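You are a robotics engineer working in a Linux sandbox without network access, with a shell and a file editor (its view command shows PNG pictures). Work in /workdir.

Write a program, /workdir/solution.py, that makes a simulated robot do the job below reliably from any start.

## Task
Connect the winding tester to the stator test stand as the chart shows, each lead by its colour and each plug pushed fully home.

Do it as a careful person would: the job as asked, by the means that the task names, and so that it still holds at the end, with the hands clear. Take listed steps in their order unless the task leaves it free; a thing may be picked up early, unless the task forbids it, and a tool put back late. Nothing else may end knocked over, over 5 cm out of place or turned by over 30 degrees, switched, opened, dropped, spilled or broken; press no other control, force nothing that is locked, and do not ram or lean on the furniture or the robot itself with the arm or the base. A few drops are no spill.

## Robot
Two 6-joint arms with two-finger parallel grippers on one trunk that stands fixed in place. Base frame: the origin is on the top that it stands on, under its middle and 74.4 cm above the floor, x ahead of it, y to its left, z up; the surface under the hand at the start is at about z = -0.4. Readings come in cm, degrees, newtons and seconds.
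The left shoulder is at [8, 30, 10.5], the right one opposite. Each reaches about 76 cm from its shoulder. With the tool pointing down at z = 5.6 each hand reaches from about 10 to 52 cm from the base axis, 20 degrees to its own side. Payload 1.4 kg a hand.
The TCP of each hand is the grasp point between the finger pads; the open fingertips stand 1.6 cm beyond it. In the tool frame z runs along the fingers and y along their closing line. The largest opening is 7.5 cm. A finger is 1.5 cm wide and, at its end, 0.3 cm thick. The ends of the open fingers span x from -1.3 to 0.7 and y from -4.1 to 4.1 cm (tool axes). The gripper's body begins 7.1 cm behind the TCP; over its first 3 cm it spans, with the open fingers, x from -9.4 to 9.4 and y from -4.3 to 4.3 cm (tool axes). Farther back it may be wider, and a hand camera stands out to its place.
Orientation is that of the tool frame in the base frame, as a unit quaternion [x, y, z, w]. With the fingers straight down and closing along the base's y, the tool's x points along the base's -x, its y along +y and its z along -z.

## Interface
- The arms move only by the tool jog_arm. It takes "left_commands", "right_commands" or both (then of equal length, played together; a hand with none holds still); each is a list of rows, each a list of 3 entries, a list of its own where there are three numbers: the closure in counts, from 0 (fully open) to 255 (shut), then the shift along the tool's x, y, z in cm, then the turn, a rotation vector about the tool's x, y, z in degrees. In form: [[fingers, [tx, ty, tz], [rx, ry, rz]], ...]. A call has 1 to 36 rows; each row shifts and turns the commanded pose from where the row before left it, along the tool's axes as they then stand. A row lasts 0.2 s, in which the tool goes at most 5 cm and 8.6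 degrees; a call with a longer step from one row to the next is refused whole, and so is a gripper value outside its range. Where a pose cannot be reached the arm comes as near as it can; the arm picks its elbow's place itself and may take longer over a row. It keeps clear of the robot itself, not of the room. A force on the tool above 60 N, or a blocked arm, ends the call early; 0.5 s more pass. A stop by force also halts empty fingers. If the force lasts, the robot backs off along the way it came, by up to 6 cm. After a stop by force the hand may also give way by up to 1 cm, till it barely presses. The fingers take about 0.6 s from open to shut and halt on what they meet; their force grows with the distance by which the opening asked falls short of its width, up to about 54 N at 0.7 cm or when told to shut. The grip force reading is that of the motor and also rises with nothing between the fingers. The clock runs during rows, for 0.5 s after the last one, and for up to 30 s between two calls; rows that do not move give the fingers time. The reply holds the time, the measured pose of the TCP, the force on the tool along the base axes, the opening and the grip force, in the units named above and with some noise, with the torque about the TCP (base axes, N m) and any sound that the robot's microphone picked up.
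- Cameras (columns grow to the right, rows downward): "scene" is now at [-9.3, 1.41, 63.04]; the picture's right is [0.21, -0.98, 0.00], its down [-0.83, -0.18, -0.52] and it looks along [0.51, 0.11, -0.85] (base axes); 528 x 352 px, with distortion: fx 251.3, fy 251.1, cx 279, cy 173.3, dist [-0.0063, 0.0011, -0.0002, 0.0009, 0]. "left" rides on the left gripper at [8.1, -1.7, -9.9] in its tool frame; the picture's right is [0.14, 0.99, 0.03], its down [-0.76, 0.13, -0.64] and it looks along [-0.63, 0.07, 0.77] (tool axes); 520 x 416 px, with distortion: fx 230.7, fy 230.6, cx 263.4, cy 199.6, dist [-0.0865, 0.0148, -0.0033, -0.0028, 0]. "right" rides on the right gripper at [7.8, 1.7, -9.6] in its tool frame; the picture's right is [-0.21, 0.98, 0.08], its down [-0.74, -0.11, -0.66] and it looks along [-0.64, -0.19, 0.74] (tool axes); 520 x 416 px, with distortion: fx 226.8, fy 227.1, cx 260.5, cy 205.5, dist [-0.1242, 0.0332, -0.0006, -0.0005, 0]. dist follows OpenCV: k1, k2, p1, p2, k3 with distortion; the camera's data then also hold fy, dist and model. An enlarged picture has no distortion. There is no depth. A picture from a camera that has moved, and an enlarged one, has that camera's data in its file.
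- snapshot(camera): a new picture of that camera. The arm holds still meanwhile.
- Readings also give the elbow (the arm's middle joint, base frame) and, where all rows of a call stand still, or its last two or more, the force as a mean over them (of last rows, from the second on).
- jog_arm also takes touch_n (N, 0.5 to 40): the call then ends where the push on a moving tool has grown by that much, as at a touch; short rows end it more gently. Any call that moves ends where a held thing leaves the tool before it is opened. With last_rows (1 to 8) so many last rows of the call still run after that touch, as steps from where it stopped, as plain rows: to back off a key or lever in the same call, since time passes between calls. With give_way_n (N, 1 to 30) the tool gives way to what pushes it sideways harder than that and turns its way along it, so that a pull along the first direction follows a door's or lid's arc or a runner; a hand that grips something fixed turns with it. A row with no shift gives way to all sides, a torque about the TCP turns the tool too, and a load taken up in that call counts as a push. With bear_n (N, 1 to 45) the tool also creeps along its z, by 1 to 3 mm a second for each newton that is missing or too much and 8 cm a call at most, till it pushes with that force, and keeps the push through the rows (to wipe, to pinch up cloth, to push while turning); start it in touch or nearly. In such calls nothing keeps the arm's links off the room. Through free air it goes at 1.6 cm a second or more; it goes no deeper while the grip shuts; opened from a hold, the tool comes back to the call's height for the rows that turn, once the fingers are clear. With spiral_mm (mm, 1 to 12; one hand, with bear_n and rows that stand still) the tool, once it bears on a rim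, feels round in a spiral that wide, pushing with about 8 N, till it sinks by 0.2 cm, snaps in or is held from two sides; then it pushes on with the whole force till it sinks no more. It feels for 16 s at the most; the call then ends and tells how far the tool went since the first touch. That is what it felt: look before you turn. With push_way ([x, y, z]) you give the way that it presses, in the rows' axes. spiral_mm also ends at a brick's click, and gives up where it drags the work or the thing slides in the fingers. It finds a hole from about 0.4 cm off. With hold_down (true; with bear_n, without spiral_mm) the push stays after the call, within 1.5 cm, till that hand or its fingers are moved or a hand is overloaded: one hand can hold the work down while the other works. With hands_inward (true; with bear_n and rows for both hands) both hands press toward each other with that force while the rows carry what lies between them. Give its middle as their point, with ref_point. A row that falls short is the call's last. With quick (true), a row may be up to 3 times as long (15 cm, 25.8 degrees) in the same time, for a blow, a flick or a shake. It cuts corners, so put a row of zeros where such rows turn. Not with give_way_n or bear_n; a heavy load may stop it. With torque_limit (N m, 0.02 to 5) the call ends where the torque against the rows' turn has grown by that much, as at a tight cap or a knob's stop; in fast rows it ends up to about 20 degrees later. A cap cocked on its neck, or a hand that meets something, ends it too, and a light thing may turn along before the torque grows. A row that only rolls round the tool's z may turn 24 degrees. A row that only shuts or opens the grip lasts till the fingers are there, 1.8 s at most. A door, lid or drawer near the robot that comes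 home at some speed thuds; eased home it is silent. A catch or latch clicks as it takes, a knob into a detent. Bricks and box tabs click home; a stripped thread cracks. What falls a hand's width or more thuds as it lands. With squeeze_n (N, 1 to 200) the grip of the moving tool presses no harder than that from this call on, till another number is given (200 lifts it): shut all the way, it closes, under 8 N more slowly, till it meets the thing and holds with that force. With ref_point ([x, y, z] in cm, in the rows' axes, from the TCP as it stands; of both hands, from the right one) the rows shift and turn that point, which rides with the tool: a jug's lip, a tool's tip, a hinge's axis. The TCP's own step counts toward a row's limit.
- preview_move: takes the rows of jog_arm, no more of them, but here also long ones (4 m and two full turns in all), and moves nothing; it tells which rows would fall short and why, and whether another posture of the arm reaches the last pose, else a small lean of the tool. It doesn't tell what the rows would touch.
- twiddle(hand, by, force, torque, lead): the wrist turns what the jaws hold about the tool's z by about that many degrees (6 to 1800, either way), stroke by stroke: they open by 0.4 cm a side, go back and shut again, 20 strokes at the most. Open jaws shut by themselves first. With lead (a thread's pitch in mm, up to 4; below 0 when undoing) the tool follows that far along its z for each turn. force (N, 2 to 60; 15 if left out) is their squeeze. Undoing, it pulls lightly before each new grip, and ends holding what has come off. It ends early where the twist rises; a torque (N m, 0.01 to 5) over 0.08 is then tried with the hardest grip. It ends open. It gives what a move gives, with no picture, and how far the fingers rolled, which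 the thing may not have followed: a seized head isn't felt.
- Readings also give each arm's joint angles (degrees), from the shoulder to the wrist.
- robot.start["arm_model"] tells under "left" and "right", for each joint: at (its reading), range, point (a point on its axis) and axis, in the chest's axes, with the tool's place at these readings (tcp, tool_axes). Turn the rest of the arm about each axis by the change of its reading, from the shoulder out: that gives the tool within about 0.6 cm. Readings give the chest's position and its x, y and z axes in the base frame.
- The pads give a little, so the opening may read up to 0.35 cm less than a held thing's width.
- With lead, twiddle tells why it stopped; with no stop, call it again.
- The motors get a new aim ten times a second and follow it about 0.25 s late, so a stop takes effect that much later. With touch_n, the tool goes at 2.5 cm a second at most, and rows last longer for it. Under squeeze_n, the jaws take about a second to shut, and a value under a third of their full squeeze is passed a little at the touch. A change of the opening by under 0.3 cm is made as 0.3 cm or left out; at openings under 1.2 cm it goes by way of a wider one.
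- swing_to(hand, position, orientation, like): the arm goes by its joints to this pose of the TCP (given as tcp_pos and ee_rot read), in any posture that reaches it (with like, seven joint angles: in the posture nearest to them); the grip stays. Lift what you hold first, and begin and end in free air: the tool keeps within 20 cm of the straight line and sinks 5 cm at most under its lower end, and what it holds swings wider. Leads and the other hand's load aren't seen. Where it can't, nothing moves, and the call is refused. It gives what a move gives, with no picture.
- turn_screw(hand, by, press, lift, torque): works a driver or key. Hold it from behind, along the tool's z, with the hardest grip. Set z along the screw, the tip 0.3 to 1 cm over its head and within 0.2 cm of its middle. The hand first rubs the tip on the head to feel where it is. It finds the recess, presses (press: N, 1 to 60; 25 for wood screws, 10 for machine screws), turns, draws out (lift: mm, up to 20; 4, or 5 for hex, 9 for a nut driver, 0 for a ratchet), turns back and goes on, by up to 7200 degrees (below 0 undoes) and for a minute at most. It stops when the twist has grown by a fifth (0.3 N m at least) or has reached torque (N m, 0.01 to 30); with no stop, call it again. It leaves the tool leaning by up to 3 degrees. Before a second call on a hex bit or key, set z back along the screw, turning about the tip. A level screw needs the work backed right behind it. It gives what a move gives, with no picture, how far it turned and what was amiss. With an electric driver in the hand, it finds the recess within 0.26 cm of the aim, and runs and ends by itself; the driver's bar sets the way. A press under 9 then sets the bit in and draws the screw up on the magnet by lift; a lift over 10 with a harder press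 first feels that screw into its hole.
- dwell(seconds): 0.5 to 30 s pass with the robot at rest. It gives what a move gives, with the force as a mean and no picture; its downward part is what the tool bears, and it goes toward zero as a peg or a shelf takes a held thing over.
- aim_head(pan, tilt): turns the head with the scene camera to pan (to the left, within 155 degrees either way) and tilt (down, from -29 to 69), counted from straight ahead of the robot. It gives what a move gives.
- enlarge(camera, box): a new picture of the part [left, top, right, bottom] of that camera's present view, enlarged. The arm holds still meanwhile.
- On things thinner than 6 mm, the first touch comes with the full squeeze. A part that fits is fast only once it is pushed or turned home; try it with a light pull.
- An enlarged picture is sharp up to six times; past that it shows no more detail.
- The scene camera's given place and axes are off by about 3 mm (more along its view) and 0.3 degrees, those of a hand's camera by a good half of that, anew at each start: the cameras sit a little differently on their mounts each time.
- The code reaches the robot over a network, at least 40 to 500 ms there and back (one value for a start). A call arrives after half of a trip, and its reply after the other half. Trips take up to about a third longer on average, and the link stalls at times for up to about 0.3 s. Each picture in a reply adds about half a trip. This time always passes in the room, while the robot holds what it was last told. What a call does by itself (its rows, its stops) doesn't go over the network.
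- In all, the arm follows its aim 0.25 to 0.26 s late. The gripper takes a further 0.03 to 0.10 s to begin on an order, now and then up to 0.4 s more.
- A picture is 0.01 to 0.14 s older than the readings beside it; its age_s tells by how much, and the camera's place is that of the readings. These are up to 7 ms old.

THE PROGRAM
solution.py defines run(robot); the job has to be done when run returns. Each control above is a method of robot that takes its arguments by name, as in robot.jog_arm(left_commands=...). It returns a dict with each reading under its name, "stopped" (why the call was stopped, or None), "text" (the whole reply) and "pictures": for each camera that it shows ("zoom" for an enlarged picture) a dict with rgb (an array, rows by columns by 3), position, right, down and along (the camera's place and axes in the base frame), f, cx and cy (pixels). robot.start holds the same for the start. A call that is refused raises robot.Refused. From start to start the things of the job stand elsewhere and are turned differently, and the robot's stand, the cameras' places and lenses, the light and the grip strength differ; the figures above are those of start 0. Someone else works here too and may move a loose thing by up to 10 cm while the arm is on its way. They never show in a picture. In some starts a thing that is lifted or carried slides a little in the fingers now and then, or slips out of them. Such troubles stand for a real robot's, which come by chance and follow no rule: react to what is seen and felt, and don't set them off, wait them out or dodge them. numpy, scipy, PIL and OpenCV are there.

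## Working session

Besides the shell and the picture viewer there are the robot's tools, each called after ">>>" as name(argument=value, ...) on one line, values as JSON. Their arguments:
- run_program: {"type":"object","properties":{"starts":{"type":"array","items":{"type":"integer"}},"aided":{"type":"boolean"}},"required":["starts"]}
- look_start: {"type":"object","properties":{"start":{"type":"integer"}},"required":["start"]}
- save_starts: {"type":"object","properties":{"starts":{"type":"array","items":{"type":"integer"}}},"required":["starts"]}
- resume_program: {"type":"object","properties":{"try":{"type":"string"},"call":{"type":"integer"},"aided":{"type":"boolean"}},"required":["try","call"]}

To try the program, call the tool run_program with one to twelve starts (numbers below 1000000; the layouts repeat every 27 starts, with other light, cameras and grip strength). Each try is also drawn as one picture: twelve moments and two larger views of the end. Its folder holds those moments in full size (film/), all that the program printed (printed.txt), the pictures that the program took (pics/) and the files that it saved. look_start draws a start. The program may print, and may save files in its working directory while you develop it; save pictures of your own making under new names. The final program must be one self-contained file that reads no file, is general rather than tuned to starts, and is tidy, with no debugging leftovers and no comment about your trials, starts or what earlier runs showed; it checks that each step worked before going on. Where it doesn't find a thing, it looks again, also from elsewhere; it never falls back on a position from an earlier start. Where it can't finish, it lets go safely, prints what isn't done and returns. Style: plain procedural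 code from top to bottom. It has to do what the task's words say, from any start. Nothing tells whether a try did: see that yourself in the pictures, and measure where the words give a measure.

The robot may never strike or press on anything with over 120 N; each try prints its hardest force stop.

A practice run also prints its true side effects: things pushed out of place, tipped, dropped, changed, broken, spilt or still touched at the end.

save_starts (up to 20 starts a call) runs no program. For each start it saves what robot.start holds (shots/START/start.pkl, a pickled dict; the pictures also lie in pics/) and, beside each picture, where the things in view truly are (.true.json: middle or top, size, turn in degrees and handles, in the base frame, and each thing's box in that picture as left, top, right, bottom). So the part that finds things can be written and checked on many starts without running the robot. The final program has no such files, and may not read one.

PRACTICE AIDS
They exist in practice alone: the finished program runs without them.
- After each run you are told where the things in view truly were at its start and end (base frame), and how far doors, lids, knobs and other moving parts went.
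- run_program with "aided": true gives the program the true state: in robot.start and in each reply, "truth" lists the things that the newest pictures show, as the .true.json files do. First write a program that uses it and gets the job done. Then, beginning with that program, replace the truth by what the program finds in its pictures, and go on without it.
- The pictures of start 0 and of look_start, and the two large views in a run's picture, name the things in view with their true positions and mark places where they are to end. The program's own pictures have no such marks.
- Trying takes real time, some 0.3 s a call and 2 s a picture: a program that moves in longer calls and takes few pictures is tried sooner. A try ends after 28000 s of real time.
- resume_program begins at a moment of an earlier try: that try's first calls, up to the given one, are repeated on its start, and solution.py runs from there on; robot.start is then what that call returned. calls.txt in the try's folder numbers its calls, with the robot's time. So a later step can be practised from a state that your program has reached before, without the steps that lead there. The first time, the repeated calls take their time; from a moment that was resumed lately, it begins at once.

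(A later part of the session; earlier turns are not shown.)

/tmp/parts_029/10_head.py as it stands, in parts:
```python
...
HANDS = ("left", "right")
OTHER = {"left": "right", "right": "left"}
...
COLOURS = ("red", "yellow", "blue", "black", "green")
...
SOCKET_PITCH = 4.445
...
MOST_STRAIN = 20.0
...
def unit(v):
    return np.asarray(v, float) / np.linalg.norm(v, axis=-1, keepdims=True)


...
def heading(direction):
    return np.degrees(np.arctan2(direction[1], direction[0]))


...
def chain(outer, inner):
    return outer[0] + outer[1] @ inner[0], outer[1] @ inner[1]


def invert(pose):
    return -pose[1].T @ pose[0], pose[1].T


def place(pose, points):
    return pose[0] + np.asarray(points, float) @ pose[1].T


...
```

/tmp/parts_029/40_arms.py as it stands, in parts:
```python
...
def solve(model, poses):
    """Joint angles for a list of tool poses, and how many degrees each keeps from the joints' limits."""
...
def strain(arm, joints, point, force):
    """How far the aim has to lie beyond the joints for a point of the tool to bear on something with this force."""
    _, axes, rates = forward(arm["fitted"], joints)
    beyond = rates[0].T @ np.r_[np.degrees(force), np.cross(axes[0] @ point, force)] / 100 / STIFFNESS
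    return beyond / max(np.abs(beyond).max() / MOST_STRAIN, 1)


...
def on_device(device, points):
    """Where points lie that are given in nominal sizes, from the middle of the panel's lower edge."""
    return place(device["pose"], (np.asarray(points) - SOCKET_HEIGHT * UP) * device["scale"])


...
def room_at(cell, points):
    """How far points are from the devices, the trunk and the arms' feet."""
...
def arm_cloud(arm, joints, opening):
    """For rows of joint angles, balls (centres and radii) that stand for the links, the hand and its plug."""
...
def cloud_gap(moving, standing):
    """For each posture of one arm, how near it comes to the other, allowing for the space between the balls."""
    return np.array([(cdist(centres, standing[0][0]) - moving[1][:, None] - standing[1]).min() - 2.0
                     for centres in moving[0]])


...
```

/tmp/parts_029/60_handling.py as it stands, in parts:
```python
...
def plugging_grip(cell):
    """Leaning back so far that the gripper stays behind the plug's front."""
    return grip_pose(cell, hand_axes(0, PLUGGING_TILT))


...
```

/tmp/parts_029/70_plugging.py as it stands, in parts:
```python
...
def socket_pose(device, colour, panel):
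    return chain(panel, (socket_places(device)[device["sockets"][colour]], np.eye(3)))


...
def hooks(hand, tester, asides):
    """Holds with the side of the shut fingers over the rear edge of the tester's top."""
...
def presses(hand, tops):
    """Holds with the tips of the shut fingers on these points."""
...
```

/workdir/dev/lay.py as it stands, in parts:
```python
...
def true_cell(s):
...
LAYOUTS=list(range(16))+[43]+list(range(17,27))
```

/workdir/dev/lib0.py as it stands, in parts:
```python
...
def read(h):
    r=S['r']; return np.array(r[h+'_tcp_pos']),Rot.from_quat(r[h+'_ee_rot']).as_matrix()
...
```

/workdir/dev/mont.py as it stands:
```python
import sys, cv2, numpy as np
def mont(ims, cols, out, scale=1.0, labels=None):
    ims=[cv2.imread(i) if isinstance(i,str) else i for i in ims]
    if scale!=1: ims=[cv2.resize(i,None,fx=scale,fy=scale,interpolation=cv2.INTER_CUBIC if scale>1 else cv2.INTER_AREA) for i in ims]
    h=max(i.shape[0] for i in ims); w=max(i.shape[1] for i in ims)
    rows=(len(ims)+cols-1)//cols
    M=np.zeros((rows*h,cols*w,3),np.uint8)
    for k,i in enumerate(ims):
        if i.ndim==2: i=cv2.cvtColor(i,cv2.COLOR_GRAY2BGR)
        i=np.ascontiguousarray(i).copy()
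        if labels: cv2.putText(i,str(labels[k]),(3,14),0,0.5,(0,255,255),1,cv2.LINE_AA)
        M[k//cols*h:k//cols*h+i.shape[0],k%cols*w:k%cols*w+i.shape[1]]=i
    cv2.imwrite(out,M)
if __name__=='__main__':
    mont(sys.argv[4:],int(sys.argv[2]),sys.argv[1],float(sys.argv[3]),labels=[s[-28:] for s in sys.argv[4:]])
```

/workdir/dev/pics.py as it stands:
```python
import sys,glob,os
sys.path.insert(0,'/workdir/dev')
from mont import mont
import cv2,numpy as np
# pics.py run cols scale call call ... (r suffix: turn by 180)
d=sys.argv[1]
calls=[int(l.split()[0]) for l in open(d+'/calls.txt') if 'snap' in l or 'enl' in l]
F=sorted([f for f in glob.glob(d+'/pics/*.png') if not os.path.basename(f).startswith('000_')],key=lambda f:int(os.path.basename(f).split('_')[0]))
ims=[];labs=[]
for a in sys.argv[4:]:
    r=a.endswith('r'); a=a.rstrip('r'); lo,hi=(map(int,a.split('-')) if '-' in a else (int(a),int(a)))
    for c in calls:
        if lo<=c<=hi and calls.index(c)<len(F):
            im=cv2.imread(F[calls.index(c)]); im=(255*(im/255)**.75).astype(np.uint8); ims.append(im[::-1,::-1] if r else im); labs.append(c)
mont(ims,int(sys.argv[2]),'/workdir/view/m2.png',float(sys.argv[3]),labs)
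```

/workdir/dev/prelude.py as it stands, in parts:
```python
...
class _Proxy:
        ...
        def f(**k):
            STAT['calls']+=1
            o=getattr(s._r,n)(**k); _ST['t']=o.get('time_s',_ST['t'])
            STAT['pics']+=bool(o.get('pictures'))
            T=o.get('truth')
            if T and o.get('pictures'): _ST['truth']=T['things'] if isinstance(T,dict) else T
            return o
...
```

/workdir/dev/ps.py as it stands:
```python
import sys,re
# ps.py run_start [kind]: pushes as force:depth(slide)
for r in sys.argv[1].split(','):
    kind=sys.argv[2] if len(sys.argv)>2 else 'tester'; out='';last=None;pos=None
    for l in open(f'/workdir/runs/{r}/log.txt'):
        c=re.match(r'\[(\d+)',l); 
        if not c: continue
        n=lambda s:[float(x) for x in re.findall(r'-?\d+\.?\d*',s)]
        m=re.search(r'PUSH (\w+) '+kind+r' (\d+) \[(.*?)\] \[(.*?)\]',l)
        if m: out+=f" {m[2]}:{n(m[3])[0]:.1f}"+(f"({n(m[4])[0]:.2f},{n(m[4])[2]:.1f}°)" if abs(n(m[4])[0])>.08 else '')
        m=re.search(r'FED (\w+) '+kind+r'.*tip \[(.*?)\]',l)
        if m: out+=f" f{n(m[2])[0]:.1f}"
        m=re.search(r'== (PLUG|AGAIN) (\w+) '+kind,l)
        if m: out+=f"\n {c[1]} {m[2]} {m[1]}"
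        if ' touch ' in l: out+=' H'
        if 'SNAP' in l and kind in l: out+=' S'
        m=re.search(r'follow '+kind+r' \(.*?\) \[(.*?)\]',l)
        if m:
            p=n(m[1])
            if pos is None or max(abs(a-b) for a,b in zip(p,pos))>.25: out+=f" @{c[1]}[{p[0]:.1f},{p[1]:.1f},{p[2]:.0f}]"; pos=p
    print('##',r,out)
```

```bash
cd /workdir && python3 dev/pics.py runs/029_start8 2 1.5 718 719; cp view/m2.png /tmp/a.png; python3 dev/pics.py runs/029_start9 2 1.5 684 685; python3 -c "
import cv2,numpy as np
a=cv2.imread('/tmp/a.png');b=cv2.imread('view/m2.png');cv2.imwrite('view/m2.png',np.vstack([a,b]))"; cat /tmp/t8.py; cat dev/lay.py | head -30
```

```text
exec(open('/workdir/dev/pre.py').read())
for r in ['025_start1','025_start2','025_start3','025_start4','025_start5','025_start7','023_start0','023_start6','023_start11']:
    C=sorted(glob.glob(f'runs/{r}/cell_*.pkl'),key=lambda f:int(f.split('_')[-1][:-4])); cell=pickle.load(open(C[0],'rb')); o=[]; VERB[0]=False
    for dev in (cell['devices']['stand'],cell['devices']['tester']):
        for colour in sorted(COLOURS,key=dev['sockets'].get)[::1 if dev['kind']=='stand' else 2]:
            t=time.time(); hand=plugging_hand(cell,dev,colour); t=time.time()-t
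            mouth = socket_pose(dev, colour, dev["pose"]); j=solve(cell[hand]['fitted'],[chain(chain(mouth, ([-2.0, 0, 0], np.eye(3))), plugging_grip(cell))])[0][0]
            e,h=choose_hold(cell,OTHER[hand],dev,colour,j)
            o.append(f"{dev['kind'][0]}{dev['sockets'][colour]}{hand[0]} "+(f"{'P' if h['opening'] else round(np.degrees(np.arcsin(-h['way'][0])))} {h['dbg'][0]}" if h else '-'))
    print(r[9:],'|'.join(o),f'{t:.1f}s',flush=True)
def true_things(s):
    out={}
    for c in ('scene','left','right'):
        for t in json.load(open(f'/workdir/shots/{s}/pics/000_{c}.true.json'))['things']:
            out[(t['name'],tuple(t['centre']))]=t
    return list(out.values())
def true_cell(s):
    st=pickle.load(open(f'/workdir/shots/{s}/start.pkl','rb')); T=true_things(s)
    cell={'reply':st,'devices':{},'snaps':0,'lenses':{c:as_view(p) for c,p in st['pictures'].items()}}
    for h in HANDS: cell[h]=new_arm(st,h)
    cell['table']=min(t['foot_top_z'][0] for t in T if t['name'].endswith('plug'))
    for t in T:
        k={'winding tester':'tester','stator test stand':'stand'}.get(t['name'])
        if k:
            sc=max(t['size'][:2])/24; yaw=t['yaw']+90; c=np.array(t['centre'])-turn([0,0,yaw])[:,0]*6.5*sc
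            cell['scale']=sc; cell['devices'][k]=dict(kind=k,scale=sc,plugged={},pose=panel_pose(cell,c[0],c[1],yaw,sc),hand='left' if k=='tester' else 'right',sockets=dict(zip(COLOURS,range(5) if k=='tester' else (1,2,3,4,0))),tilt=t.get('tilt'))
    return cell,T
LAYOUTS=list(range(16))+[43]+list(range(17,27))
```

View /workdir/view/m2.png

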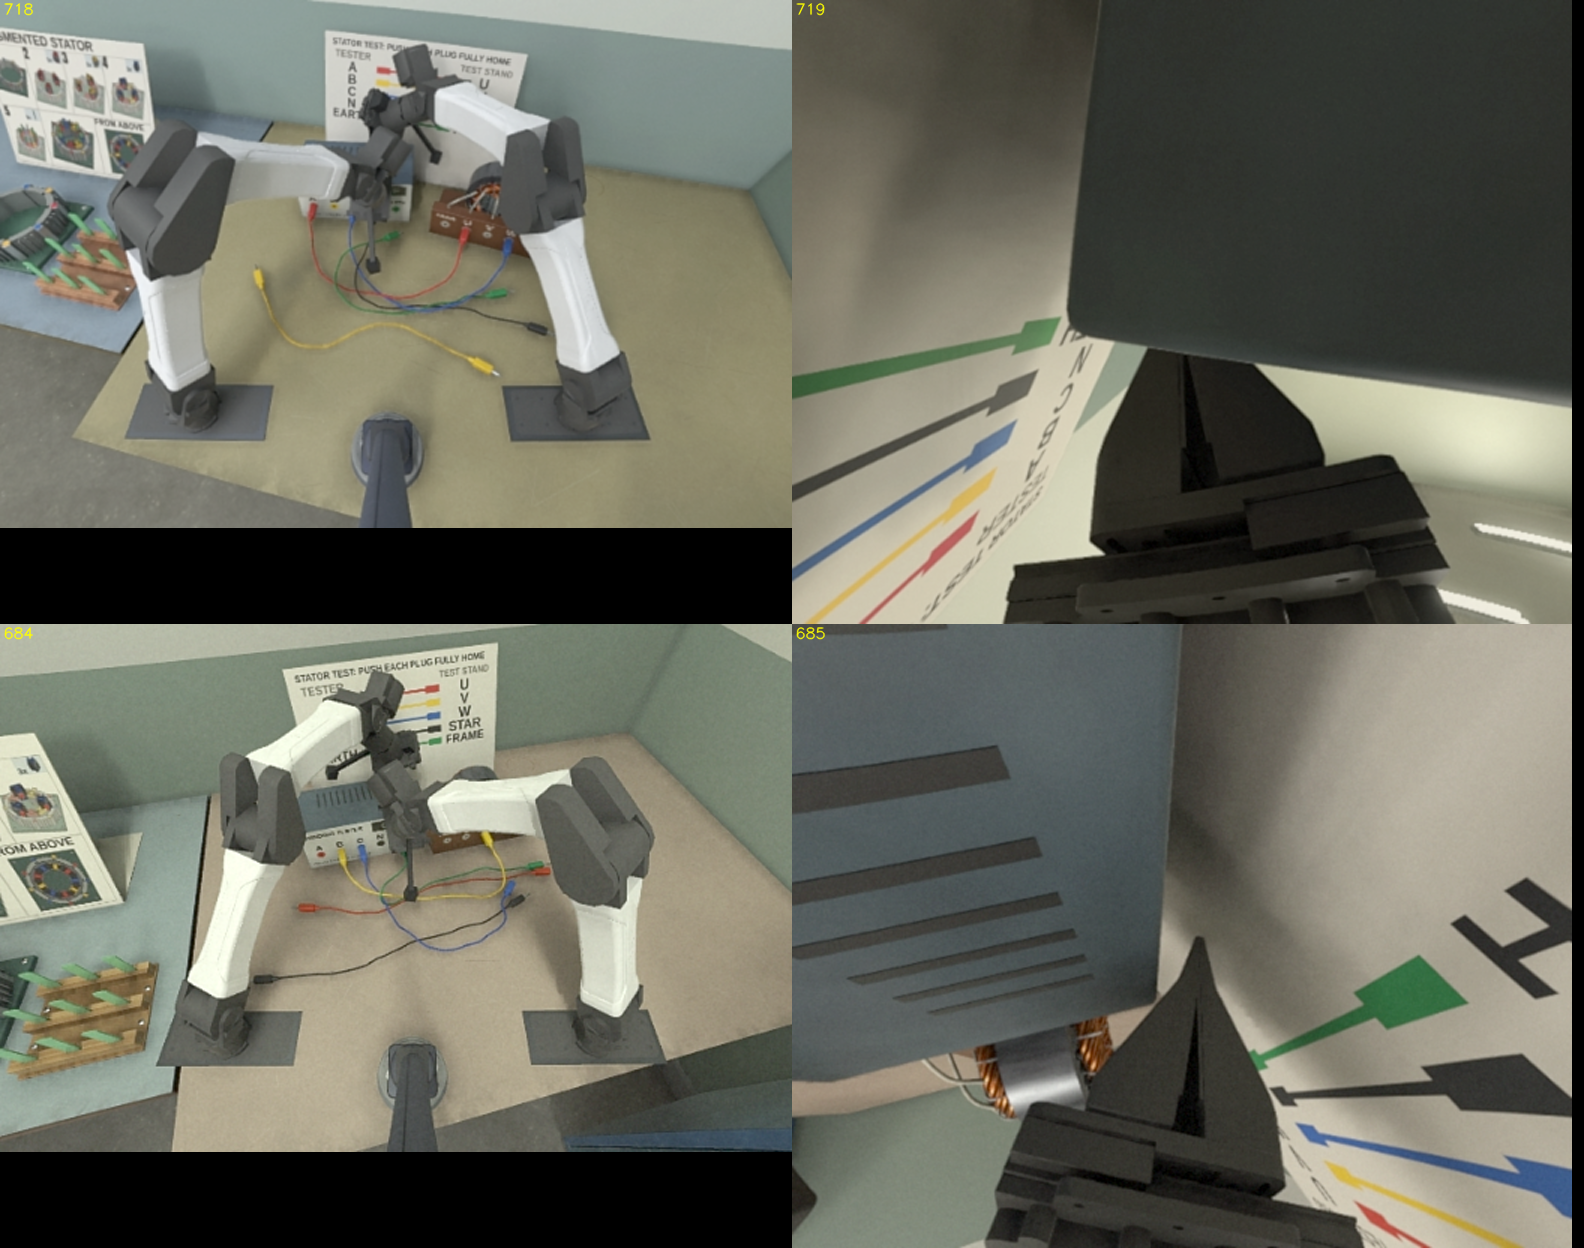

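```bash
cd /workdir && ls runs | tr '\n' ' '; for r in $(ls runs | grep -E "^0(1[6-9]|2[0-8])"); do python3 dev/ps.py $r tester 2>/dev/null | python3 -c "
import sys,re
s=sys.stdin.read()
s=re.sub(r' f-?\d\.\d','',s); s=re.sub(r' \d+:-?\d\.\d(?= \d)','',s); s=re.sub(r'\n \d+ \w+ PLUG(?=\n|$)','',s); s=re.sub(r'\n \d+ (\w{3})\w* (PLUG)?',r' | \1',s); s=re.sub(r',-?\d+\.\d°','',s); s=re.sub(r' @\d+\[.*?\]','',s)
if '|' in s: print(s.strip())"; done
```

```text
003_start0 004_start0 005_start0 005_start1 005_start10 005_start11 005_start14 005_start22 005_start23 005_start3 005_start4 005_start5 005_start7 005_start9 006_start4 007_start10 008_start10 009_start0 010_start0 011_start0 012_start0 013_start0 014_start0 015_start0 016_start0 016_start14 016_start5 016_start7 017_start0 017_start10 017_start11 017_start14 017_start2 017_start23 017_start5 017_start6 018_start0 018_start6 019_start0 019_start11 019_start5 020_start0 020_start11 020_start2 020_start23 020_start5 020_start6 021_start0 021_start23 021_start5 021_start6 022_start0 022_start2 022_start23 022_start6 023_start0 023_start1 023_start11 023_start3 023_start6 024_start1 024_start3 024_start4 025_start1 025_start2 025_start3 025_start4 025_start5 025_start7 026_start2 027_start2 028_start7 029_start10 029_start12 029_start2 029_start6 029_start8 029_start9 ## 017_start0  | blu 22:1.2(-0.11) H 22:1.4(0.14) 27:1.6(0.59) | red 15:0.9(0.13) 18:1.0(0.71) H 12:1.0(0.13) 15:1.0(0.14) 18:1.0(0.35) 22:1.1(1.66) | yel 15:1.0(0.11) 18:1.0(0.48) H 18:1.1(0.18) 22:1.1(0.50) 27:1.2(1.19) 33:1.3(2.24)
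## 017_start10  | blu 15:0.9(-0.10) 18:1.0(-0.14) 22:1.1(-0.14) H
## 017_start11  | bla 22:0.7 H 27:0.8(-0.09) 33:0.9 | blu 12:1.4 | red 22:1.3(0.15) H 22:1.5 | yel 22:1.1 H 27:1.3
## 017_start5  | blu 12:1.3 H
## 020_start0  | bla 7:1.0(0.12) 8:1.0(0.18) 9:1.1(0.21) 10:1.1(0.23) 12:1.1(0.28) 14:1.1(0.33) 16:1.1(0.37) 18:1.1(0.43) 22:1.2(0.51) H 6:1.2(0.14) 8:1.2(0.20) 10:1.2(0.28) 12:1.3(0.36) 14:1.4(0.96) 16:1.4(1.49) H | blu 8:0.7(0.10) 9:0.8(0.44) 10:0.8(0.47) 12:1.0(0.85) H 6:1.0(0.12) 8:1.0(0.17) 10:1.0(0.21) 12:1.0(0.27) 14:1.0(0.45) 16:1.2(1.10) 18:1.2(1.88)
## 020_start11  | bla 4:0.6(0.09) 5:0.9(0.10) 6:1.1(0.11) 7:1.2(0.14) 8:1.5(0.15) S | blu 10:1.2(0.10) S | red 5:0.9(0.11) 6:1.1(0.11) 7:1.1(0.15) S
## 020_start2  | bla 6:0.3(0.13) 7:0.3(0.11) 8:0.4(0.14) 9:0.4(0.18) 10:0.4(0.21) 12:0.5(0.23) 14:0.9(0.27) 16:1.0(0.33) 18:1.1(0.39) 22:1.1(0.52) H 6:1.1(0.10) 8:1.1(0.18) 10:1.1(0.23) 12:1.1(0.29) 14:1.1(0.58) 16:1.1(1.07) 18:1.1(1.81) H | red | red
## 020_start23  H | blu 4:0.4(0.09) 5:0.4(0.10) 6:0.4(0.13) 7:0.6(0.15) 8:0.6(0.16) 9:0.6(0.18) 10:0.7(0.22) 12:0.8(0.30) 14:0.8(0.34) 16:0.8(0.38) 18:0.8(0.43) 22:0.8(0.58) H 6:0.8(0.12) 8:0.8(0.18) 10:0.9(0.44) 12:0.9(1.13) 14:1.0(2.59) H
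## 020_start5  | blu 7:0.6(0.09) 8:0.6(0.09) 9:0.6(0.11) 10:0.6(0.12) 12:0.6(0.17) 14:0.6(0.22) 16:0.6(0.23) 18:0.6(0.26) 22:0.6(0.34) H 6:0.6(0.09) 8:0.6(0.14) 10:0.6(0.17) 12:0.7(0.20) 14:0.7(0.25) 16:0.7(0.28) 18:0.7(0.28) 21:0.7(0.35) S H
## 020_start6  | bla 7:0.4(0.12) 8:0.5(0.15) 9:0.5(0.17) 10:0.6(0.20) 12:0.7(0.26) 14:0.8(0.31) 16:0.8(0.36) 18:0.8(0.41) 22:0.8(0.53) H 6:0.8(0.11) 8:0.8(0.16) 10:0.8(0.32) 12:0.8(1.01) 14:0.9(1.94) H | blu 8:0.4(0.35) 9:0.4(0.49) H 6:0.5(0.19) 8:0.5(0.25) 10:0.6(0.30) 12:0.9(0.63) 14:0.9(1.57)
## 021_start0  | red
## 021_start23  | blu
## 023_start0  | gre 16:1.6 S | blu 6:1.4 S | red 8:1.4 S | bla 8:1.5 S | yel 10:1.5 S
## 023_start1  | gre | gre
## 023_start11  | gre 4:1.2 S | red 6:1.5 S | blu 6:1.4 S | bla 6:1.7 S | yel 6:1.3 S
## 023_start3  H | gre 16:1.5 S | red 8:1.6 S | bla 6:1.5 S | yel 6:1.5 S H
## 023_start6  | blu 24:1.5 S H H | red 22:1.5 S | gre 22:1.3(0.09) S H | bla 24:1.4 H 18:1.4(2.25) | blaAGAIN 6:1.0(0.31) H 10:1.0(0.48) 12:1.1(0.47) S H
## 025_start1  | red 6:1.1(0.44) H 4:1.1(0.10) 6:1.5 S | gre 6:1.0 H 4:1.0(0.09) 10:1.5 S | bla 6:0.3 H 4:0.3(0.12) 16:1.5 S | yel 6:1.0 H 4:1.0(0.11) 8:1.4 S | blu | blu 6:1.0 H 4:1.0(0.13) 12:1.6 S
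## 025_start2  H H H | bla 24:1.6 S H H | red 16:1.3 | redAGAIN 22:1.5 S
## 025_start3  | gre 16:1.4 S | blu 6:1.3(0.10) 8:1.7 S | red 8:1.5 S | yel 6:1.4 S | bla 8:1.6 S
## 025_start4  | blu 20:1.7 S | gre 20:1.2(0.41) H 14:1.2(0.18) 16:1.6 S | red 18:0.8 H 14:0.8(0.15) 22:1.2 S | yel 18:1.5 S | bla 18:1.2 H 14:1.2(0.20) 18:1.3(0.10) 22:1.7 S
## 025_start5  | blu 6:1.4 S | gre 16:1.5 S | bla 6:1.6 S | red 4:0.4 | yel 6:1.4 S
## 025_start7  | gre 16:1.6 S | blu 20:1.6 S | red 24:1.5(0.09) S | yel 20:1.4 S | bla 14:1.6 S
```

```bash
cd /workdir && cat > dev/clr.py <<'E'
import sys,re,glob
# clr.py RUN: least gap between finger profile and the tester's panel for each plugging
n=lambda s:[float(x) for x in re.findall(r'-?\d+\.?\d*',s)]
for d in sorted(glob.glob(f'/workdir/runs/{sys.argv[1]}_*')):
    out='';ahead=pitch=0;G=[]
    for l in open(d+'/log.txt'):
        m=re.search(r'\] held \w+ \[.*?\] \S+ \[(.*?)\]',l)
        if m: ahead=n(m[1])[0]
        m=re.search(r'\] pitch (\S+) (\S+)',l)
        if m and float(m[2])>1: pitch+=float(m[1])
        m=re.search(r'\] rel \[.*?\] (\S+)',l)
        if m: pitch=41-float(m[1])
        if '== AGAIN' in l: ahead=pitch=0
        m=re.search(r'PUSH (\w+) tester (\d+) \[(.*?)\] \[(.*?)\] \[(.*?)\]',l)
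        if m: G.append((3.43-n(m[3])[0]-.83-ahead-.13*(pitch+n(m[5])[1]),m[2],n(m[4])[0]))
        if ' touch ' in l and G: out+=' H'
        if 'PLUGGED' in l and G: out+=f" {l.split()[3][:3]} a{ahead:.1f} p{pitch:.0f} gap{min(G)[0]:.2f}@{min(G)[1]} slid{max(g[2] for g in G):.1f} |"; G=[]
    print(d[-7:],out)
E
python3 dev/clr.py 029
```

```text
start10  bla a0.2 p1 gap0.64@26 slid0.1 | blu a0.0 p1 gap0.86@20 slid0.1 | gre a0.2 p-2 gap1.17@18 slid0.1 | red a-0.1 p1 gap0.96@20 slid0.1 | yel a-0.2 p1 gap1.00@16 slid0.1 |
start12  blu a-0.0 p1 gap0.96@20 slid0.1 | gre a-0.2 p1 gap1.03@14 slid0.1 | red a-0.1 p1 gap1.08@24 slid0.3 | yel a0.1 p-0 gap0.92@22 slid0.1 | bla a0.5 p4 gap0.04@22 slid0.1 |
_start2  blu a-0.6 p1 gap1.56@24 slid0.1 | gre a-0.2 p1 gap1.11@24 slid0.1 | bla a0.1 p1 gap0.68@22 slid0.1 | H red a-0.2 p8 gap0.88@28 slid1.0 | H red a0.0 p0 gap1.61@4 slid1.2 | H yel a-0.2 p4 gap2.00@4 slid0.7 |
_start6  blu a-0.4 p1 gap1.43@20 slid0.1 | blu a0.0 p0 gap1.04@28 slid0.1 | red a0.2 p-2 gap1.54@20 slid0.1 | red a0.0 p0 gap1.17@26 slid0.2 | H gre a-0.1 p-0 gap1.21@20 slid0.5 | H bla a0.6 p-1 gap0.86@22 slid0.6 | H bla a0.0 p0 gap1.29@20 slid0.3 | H yel a0.1 p8 gap0.26@16 slid0.4 |
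_start8  blu a-0.8 p-1 gap1.71@22 slid0.1 | red a-0.1 p0 gap1.23@22 slid0.1 | H bla a0.3 p7 gap0.30@4 slid2.0 | H bla a0.0 p0 gap1.13@20 slid0.6 | H bla a0.0 p0 gap1.40@16 slid0.5 | H yel a0.1 p-0 gap1.59@12 slid0.5 | H yel a0.0 p0 gap1.49@4 slid0.8 |
_start9  H blu a-0.5 p0 gap1.43@28 slid0.1 | H blu a0.0 p0 gap1.19@16 slid0.6 | H yel a-0.3 p-1 gap1.16@24 slid0.4 | H gre a0.2 p-2 gap1.23@6 slid0.4 | H gre a0.0 p0 gap1.43@16 slid0.1 | H gre a0.0 p0 gap1.42@16 slid0.1 | H red a0.1 p1 gap0.76@18 slid0.1 |
```

```bash
cd /workdir
cat > /tmp/t11.py <<'E'
exec(open('/workdir/dev/pre.py').read()); exec(open('/workdir/dev/lay.py').read()); VERB[0]=False
def cap(cell,hand,dev,colour,working,kinds):
    arm=cell[hand]; sa=(2-dev['sockets'][colour])*SOCKET_PITCH; H=[]
    if 'p' in kinds:
        for x,a in itertools.product((4,8,11),(-9,-4.5,0,4.5,9)):
            if abs(a-sa)<14: H+=[dict(h,a=a,way=unit([-.15,0,-1])) for h in presses(hand,on_device(dev,[(x,a,11.2)]))]
    if 'h' in kinds:
        for a in (-9,-4.5,0,4.5,9):
            if abs(a-sa)<10: H+=[dict(h,a=a) for h in hooks(hand,dev,[a])]
    J,room=solve(arm['fitted'],[h['tool'] for h in H]); ok=np.flatnonzero(room>3); C=[]
    for i in ok:
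        h=H[i]; f=min(MOST_STRAIN/np.abs(strain(arm,J[i],h['point'],dev['pose'][1]@h['way'])).max(),50); N=15-f*h['way'][2]
        C.append(min(-f*h['way'][0]+.3*N,.3*N*12/max(abs(h['a']-sa),.1)))
    beside=arm_cloud(cell[OTHER[hand]],working,1.4)
    for k in np.argsort(C)[::-1]:
        i=ok[k]; c,r=arm_cloud(arm,J[i],0); fing=place(invert(H[i]['tool']),c)[...,2]>-5.3
        if cloud_gap((c,r),beside)[0]>2 and (room_at(cell,c)-r)[~fing].min()>.8: return C[k]
    return 0
for s in LAYOUTS[int(sys.argv[1])::4]:
    cell,T=true_cell(s); dev=cell['devices']['tester']; o=[]
    for colour in COLOURS[:4]:
        mouth=socket_pose(dev,colour,dev['pose']); t=''
        for hand in HANDS:
            j,room=solve(cell[hand]['fitted'],[chain(chain(mouth,([-b,0,0],np.eye(3))),plugging_grip(cell)) for b in (1.5,0,6)])
            if room.min()>2: t+=f" {hand[0]}"+'/'.join(f"{cap(cell,OTHER[hand],dev,colour,j[0],k):.0f}" for k in 'ph')
        o.append(t)
    print(s,dev['pose'][0][:2].round(),round(heading(dev['pose'][1][:,0])),'|'.join(o),flush=True)
E
nproc; for i in 0 1 2 3; do OMP_NUM_THREADS=1 timeout 550 python3 /tmp/t11.py $i > /tmp/o$i.txt 2>&1 & done; wait; sort -n /tmp/o[0-3].txt; grep -h -E "FREE|braced" runs/02[345]_start[134]/log.txt | head -12
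```

```text
2
                             ~~~~~~~~~~~~~~~^^^^^^^^^^
                             ~~~~~~~~~~~~~~~^^^^^^^^^^
                             ~~~~~~~~~~~~~~~^^^^^^^^^^
                             ~~~~~~~~~~~~~~~^^^^^^^^^^
    cell,T=true_cell(s); dev=cell['devices']['tester']; o=[]
    cell,T=true_cell(s); dev=cell['devices']['tester']; o=[]
    cell,T=true_cell(s); dev=cell['devices']['tester']; o=[]
    cell,T=true_cell(s); dev=cell['devices']['tester']; o=[]
  File "/tmp/t11.py", line 20, in <module>
  File "/tmp/t11.py", line 20, in <module>
  File "/tmp/t11.py", line 20, in <module>
  File "/tmp/t11.py", line 20, in <module>
KeyError: 'tester'
KeyError: 'tester'
KeyError: 'tester'
KeyError: 'tester'
Traceback (most recent call last):
Traceback (most recent call last):
Traceback (most recent call last):
Traceback (most recent call last):
1 [42. 10.] 7  l21/12 r27/27| l22/12 r27/28| l25/22 r27/25| l22/23 r27/24
5 [46. 22.] -10  l14/0| l17/12| l19/18| l19/22
9 [43. 11.] 14  l21/0 r27/28| l20/13 r27/26| l22/18 r27/25| l20/20 r27/23
[48 59s] == FREE green left
[48 57s] == FREE blue right
[55 62s] == FREE green left
[118 148s] == FREE green left
[55 60s] == FREE blue right
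[55 72s] == FREE green left
[55 63s] == FREE green left
[71 101s] !! braced True
[105 137s] == FREE green right
[121 174s] !! braced True
[55 61s] == FREE blue right
[71 100s] !! braced True
```

```bash
cd /workdir && cat > /tmp/t12.py <<'E'
exec(open('/workdir/dev/pre.py').read()); exec(open('/workdir/dev/lay.py').read()); VERB[0]=False
for s in LAYOUTS:
    cell,T=true_cell(s); print(s,[(k[0],*d['pose'][0][:2].round().astype(int).tolist(),round(heading(d['pose'][1][:,0])),d['tilt']) for k,d in sorted(cell['devices'].items())[::-1]],end=' ; ')
print()
for s in (2,3,4,6,7,8,10,11,12,14,23):
    C=sorted(glob.glob(f'runs/0[12][0-9]_start{s}/cell_*.pkl'),key=lambda f:int(f.split('_')[-1][:-4]) or 999)
    if C: cell=pickle.load(open(C[0],'rb')); print(s,[(k[0],*d['pose'][0][:2].round().astype(int).tolist(),round(heading(d['pose'][1][:,0]))) for k,d in sorted(cell['devices'].items())[::-1]],end=' ; ')
E
python3 /tmp/t12.py | sed 's/, None//g'; python3 dev/sum.py 024 | cut -c1-400; python3 dev/sum.py 025 1 3 4 | cut -c1-900
```

```text
0 [('s', 40, -19, -6, 0)] ; 1 [('t', 42, 10, 7, 3)] ; 2 [('s', 41, -14, -7, 0)] ; 3 [('s', 41, -24, 1, 2)] ; 4 [('s', 47, -21, 4, 0)] ; 5 [('t', 46, 22, -10, 0), ('s', 43, -12, -3, 0)] ; 6 [('s', 41, -25, 3, 0)] ; 7 [('t', 46, 19, -10, 0)] ; 8 [('s', 39, -20, -20, 0)] ; 9 [('t', 43, 11, 14, 0)] ; 10 [('t', 45, 12, -2, 0), ('s', 41, -15, -11, 0)] ; 11 [('t', 45, 17, -3, 0), ('s', 41, -15, 13, 0)] ; 12 [('s', 43, -26, -8, 0)] ; 13 [('s', 44, -14, -14, 0)] ; 14 [('s', 39, -26, -2, 0)] ; 15 [('s', 45, -26, 14, 0)] ; 43 [('s', 44, -22, 17, 0)] ; 17 [('s', 42, -26, -11, 0)] ; 18 [('s', 44, -24, -2, 0)] ; 19 [('s', 39, -27, -11, 0)] ; 20 [('s', 39, -25, 3, 0)] ; 21 [('s', 44, -18, -13, 0)] ; 22 [('s', 40, -23, -23, 0)] ; 23 [('s', 47, -15, -5, 0)]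 ; 24 [('s', 39, -24, 2, 0)] ; 25 [('s', 39, -27, 4, 0)] ; 26 [('s', 40, -15, -15, 0)] ; 
2 [('t', 50, 16, -12), ('s', 43, -14, -7)] ; 3 [('t', 44, 3, 1), ('s', 41, -25, 2)] ; 4 [('t', 43, 7, 13), ('s', 47, -21, 4)] ; 6 [('t', 44, 3, -1), ('s', 41, -25, 3)] ; 7 [('t', 46, 19, -10), ('s', 43, -11, -8)] ; 8 [('t', 45, 9, -8), ('s', 40, -19, -20)] ; 10 [('t', 46, 11, -2), ('s', 42, -15, -11)] ; 11 [('t', 45, 17, -3), ('s', 42, -15, 13)] ; 12 [('t', 45, 4, -11), ('s', 43, -26, -8)] ; 14 [('t', 46, 2, -12), ('s', 39, -26, -2)] ; 23 [('t', 43, 13, -10), ('s', 47, -15, -5)] ; ## 1 [0/10 s:0.0,0.0,-0 t:2.4,3.4,5] | 55 FREE green left <72:NO PANEL {'cal> <74:NO PANEL {'cal> <76:NO PANEL {'cal> <78:NO PANEL {'cal> <80:NO PANEL {'cal> <82:NO PANEL {'cal> <84:NO PANEL {'cal> <86:NO PANEL {'cal> <88:NO PANEL {'cal> <92:SNAG [-2 -2 3 13 4 -4.]> | 118 FREE green left <134:NO PANEL {'cal> <136:NO PANEL {'cal> <138:NO PANEL {'cal> <140:NO PANEL {'cal> <144:NO PANEL {'cal> <146:N
## 3 [0/10 t:-0.0,0.0,0 s:0.0,0.0,0] | 55 FREE blue right <104:SNAG [-3 -2 0 1 11 -4.]> <140:follow FAILED > END 214 193s
## 4 [0/10 s:0.0,0.0,-0 t:2.4,0.6,0] | 55 FREE green left <72:NO PANEL {'cal> <74:NO PANEL {'cal> <76:NO PANEL {'cal> <78:NO PANEL {'cal> <80:NO PANEL {'cal> <82:NO PANEL {'cal> <84:NO PANEL {'cal> <86:NO PANEL {'cal> <88:NO PANEL {'cal> <90:NO PANEL {'cal> END 164 245s
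## 1 [10/10 s:0.0,0.0,-0 t:1.2,3.0,-7] | 55 FREE green left <71:braced True> | 105 FREE green right <121:braced True> | 198 blu>s rrdi s10 | 253 blu>t rrfw <264:slip -3.90> <291:not held> SETB | 307 blu>t rrfw <318:slip -2.10> <346:not held> SETB | 364 blu>t rrfw <375:slip -2.30> <399:not held> SETB | 415 TUG blue left 31. 12. 1. <425:tugged 0.18> | 440 red>t lldi <475:slid 6 0.40> hold@6 s6 | 503 red>s rrfw s10 | 575 gre>t rrdi hold@6 s10 | 645 gre>s lldi TF1.80@656 SETB | 673 gre>s llfw <706:not held> SETB | 724 gre>s lldi <735:slip 3.60> s10 | 783 bla>s rrfw <834:NO PANEL {'cal>  FALSE last@None(None) SETB(l2f1) | 847 AGAIN black stand <863:NO PANEL {'cal> | 878 bla>t rrdi hold@6 s16 | 965 yel>s rrfw s8 | 1036 yel>t llfl <1056:laid> | 1071 yel>t lldi hold@6 s8 | 1136 blu>t rrfw <1147:slip 2.60> <1154:SNAG [ 3 -2 0 -2 -7 -0.]> SETB | 1171 blu>t rrfw <1182:slip -3.30> hold@6 s12 f3 END 
## 3 [9/10 t:0.0,-0.0,0 s:-0.2,0.7,-2] | 55 FREE blue right <71:braced True> | 105 FREE blue left <121:braced True> <126:SNAG [-2 -3 2 20 5 -0.]> | 149 FREE blue left <165:braced True> | 240 gre>t rrdi s16 | 308 gre>s rrfw <315:slip -2.30> <340:not held> SETB | 361 gre>s rrfw TF1.75@371 SETB | 390 gre>s rrfw <420:not held> SETB | 434 TUG green right 30. -18. 1. <444:tugged 0.22> | 459 blu>t rrdi s8 | 516 blu>s rrdi s8 | 574 red>s rrdi s8 | 628 red>t llfw s8 | 697 yel>t llfl <715:laid> | 735 yel>t llfw s6 | 799 yel>s rrfw s10 | 867 bla>t rrdi s8 | 936 bla>s rrfw s8 | 1009 gre>s rrfw <1019:slip 3.00> <1025:SNAG [-1 -2 1 9 -0 -2.]> SETB | 1047 gre>s rrfw <1057:slip 2.00> <1063:SNAG [-1 -1 1 8 2 -2.]> SETB | 1085 gre>s lrfw TFunseen@1087 SETB | 1096 TUG green left 30. 53. 1. <1101:tugged 0.00> | 1119 gre>s lrfw TFunseen@1121 SETB | 1137 gre>s lrfw TFunseen@1139 SETB | 1155 gre>s lrfw TFunsee
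## 4 [10/10 s:0.0,-0.0,0 t:0.1,0.2,1] | 55 FREE green left <71:braced True> | 148 blu>t rrfw SETB | 182 blu>t rrfw <217:not held> SETB | 236 blu>t rrdi s20 | 299 blu>s rrfw <331:not held> SETB | 345 TUG blue right 31. -25. 1. <355:tugged 0.20> | 370 gre>t rrdi <426:slid 20 0.40> hold@20 s16 | 454 gre>s rrfw TF0.00@465 SETB | 479 gre>s rrfw s20 | 555 red>s rrdi s12 | 617 red>t llfw hold@18 s22 | 716 yel>s rrdi s20 | 785 yel>t llfl <804:laid> | 819 yel>t llfw s18 | 897 bla>s rrdi s20 | 964 bla>t rrdi hold@18 s22 <1043:seek blue> | 1056 blu>s rrfl TF1.97@1067 SETB <1080:seek blue> <1089:seek blue> <1098:seek blue> <1107:seek blue> <1116:no way blue 0> | 1116 TUG blue right 32. -17. 1. <1124:tugged 0.22> SETB | 1138 blu>s rrfw <1149:slip -5.70> <1155:SNAG [-1 -0 1 6 3 1.]> SETB | 1171 TUG blue left 26. -11. 1. <1181:tugged 0.20> | 1194 blu>s rrfw <1203:slip 4.00> <1210:SNAG [ 1 -1 1 6 -2 0.]
```

```bash
cd /workdir && for r in 020_start6 020_start2 020_start23 020_start0 023_start6; do echo "## $r"; python3 - $r <<'E'
import sys,re
n=lambda s:[float(x) for x in re.findall(r'-?\d+\.?\d*',s)]
last={};out=[];H=False
for l in open(f'/workdir/runs/{sys.argv[1]}/log.txt'):
    m=re.search(r'drive (\w) .*lead \[(.*?)\].* F \[(.*?)\]',l)
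    if m: last[m[1]]=(n(m[2]),n(m[3])); cur=m[1]
    if ' touch ' in l: H=True
    m=re.search(r'PUSH (\w+) tester (\d+) \[(.*?)\] \[(.*?)\]',l)
    if m: out.append((m[2],n(m[4])[0],last[cur][1],H and last['l' if cur=='r' else 'r']))
    if 'PLUGGED' in l:
        if any(o[3] for o in out):
            for h in (False,True):
                O=[o for o in out if bool(o[3])==h][-4:]
                print(l.split()[3][:3],'HELD' if h else 'free',' '.join(f"{o[0]}:{o[1]:.2f}(F{-o[2][0]:.0f},{o[2][2]:.0f})" for o in O),O and O[-1][3] and ([round(x) for x in O[-1][3][0]],O[-1][3][1]))
        out=[];H=False
E
done
```

```text
## 020_start6
bla free 14:0.31(F16,-2) 16:0.36(F17,0) 18:0.41(F21,-0) 22:0.53(F24,-1) False
bla HELD 8:0.16(F10,-2) 10:0.32(F11,-2) 12:1.01(F13,-4) 14:1.94(F13,-4) ([0, 5, 5, 5, 10, 1], [-5.1, -0.4, 13.9])
blu free 6:0.07(F9,1) 7:0.08(F7,0) 8:0.35(F5,0) 9:0.49(F10,-1) False
blu HELD 8:0.25(F8,0) 10:0.30(F9,0) 12:0.63(F8,-1) 14:1.57(F11,-3) ([0, 6, 4, 5, 10, 0], [-7.7, 0.2, 13.5])
## 020_start2
bla free 14:0.27(F10,-4) 16:0.33(F13,-3) 18:0.39(F15,-2) 22:0.52(F20,-2) False
bla HELD 12:0.29(F10,-2) 14:0.58(F11,-3) 16:1.07(F13,-5) 18:1.81(F12,-5) ([1, 7, 4, 16, 2, -1], [3.4, 1.0, 15.2])
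## 020_start23
blu free 14:0.34(F18,-0) 16:0.38(F18,0) 18:0.43(F19,0) 22:0.58(F22,0) False
blu HELD 8:0.18(F8,1) 10:0.44(F10,-1) 12:1.13(F9,-3) 14:2.59(F9,-6) ([1, 6, 5, 10, 5, -1], [-3.8, -3.6, 13.7])
## 020_start0
bla free 14:0.33(F16,-2) 16:0.37(F16,0) 18:0.43(F19,-1) 22:0.51(F21,-2) False
bla HELD 10:0.28(F10,-1) 12:0.36(F11,-1) 14:0.96(F12,-4) 16:1.49(F12,-4) ([0, 7, 4, 12, 6, -1], [0.4, 0.8, 15.5])
blu free 8:0.10(F8,-1) 9:0.44(F6,-2) 10:0.47(F9,-2) 12:0.85(F10,-3) False
blu HELD 12:0.27(F11,-2) 14:0.45(F13,-4) 16:1.10(F10,-5) 18:1.88(F11,-6) ([0, 7, 5, 13, 5, 1], [-5.1, -2.8, 14.3])
## 023_start6
bla free 18:0.06(F20,15) 20:0.06(F23,14) 22:0.02(F24,15) 24:0.06(F25,14) False
bla HELD 18:2.25(F15,2) ([1, 8, 5, 5, 15, 0], [-3.0, -0.5, 21.0])
bla free 4:0.05(F8,5) 6:0.31(F7,6) False
bla HELD 10:0.48(F12,4) 12:0.47(F13,5) ([1, 8, 4, 7, 15, 0], [0.0, -0.3, 21.4])
```

```bash
cd /workdir; ls dev; grep -n -i -E "roll|twist|wiggle" runs/021_start6/solution.py runs/022_start6/solution.py runs/018_start6/solution.py runs/019_start5/solution.py | grep -v -E "np.roll|sight_plug|rolled|roll, yaw|roll, 0|roll or" | cut -c1-220 | head -20
```

```text
a1.py
a2.py
a3.py
a4.py
a5.py
b1.py
b2.py
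b3.py
b4.py
b5.py
b6.py
b7.py
build.py
c1.py
c2.py
c3.py
c4.py
c5.py
c6.py
c7.py
clr.py
e1.py
e2.py
e3.py
e4.py
e5.py
e6.py
e7.py
e8.py
e9.py
ed.py
f.sh
f1.py
f2.py
f3.py
f4.py
f5.py
fits.py
g1.py
g2.py
g3.py
g4.py
g5.py
held.py
kin.py
lay.py
lg.sh
lib0.py
maps.py
mont.py
p.py
pics.py
poses.pkl
pre.py
prelude.py
ps.py
push.py
r.py
slide.py
sum.py
sv.py
takes.pkl
x0.py
x1.py
x2.py
x3.py
x4.py
runs/021_start6/solution.py:1419:    if variant=='wiggle':
runs/021_start6/solution.py:1433:    for variant in ('plain','wiggle','rock','plain'):
runs/021_start6/solution.py:1436:        xseries(cell,hand,device,colour,tuple(range(-4,-21,-2)),'wiggle')
runs/022_start6/solution.py:45:WIGGLE = ((0, 0), (2.5, 0), (-2.5, 0), (0, 0), (0, 1.5), (0, -1.5), (0, 0))
runs/022_start6/solution.py:1193:    """Pushes the plug on with this force and wiggles it, so that the pin doesn't bind.
runs/022_start6/solution.py:1199:    path, _ = solve(arm["fitted"], [chain(nudge(pivot, [0, 0, 0, 0, pitch, yaw]), tool) for pitch, yaw in WIGGLE])
runs/022_start6/solution.py:1442:    path, _ = solve(arm["fitted"], [chain(nudge(pivot, [0, 0, 0, 0, pitch, yaw]), tool) for pitch, yaw in WIGGLE])
```

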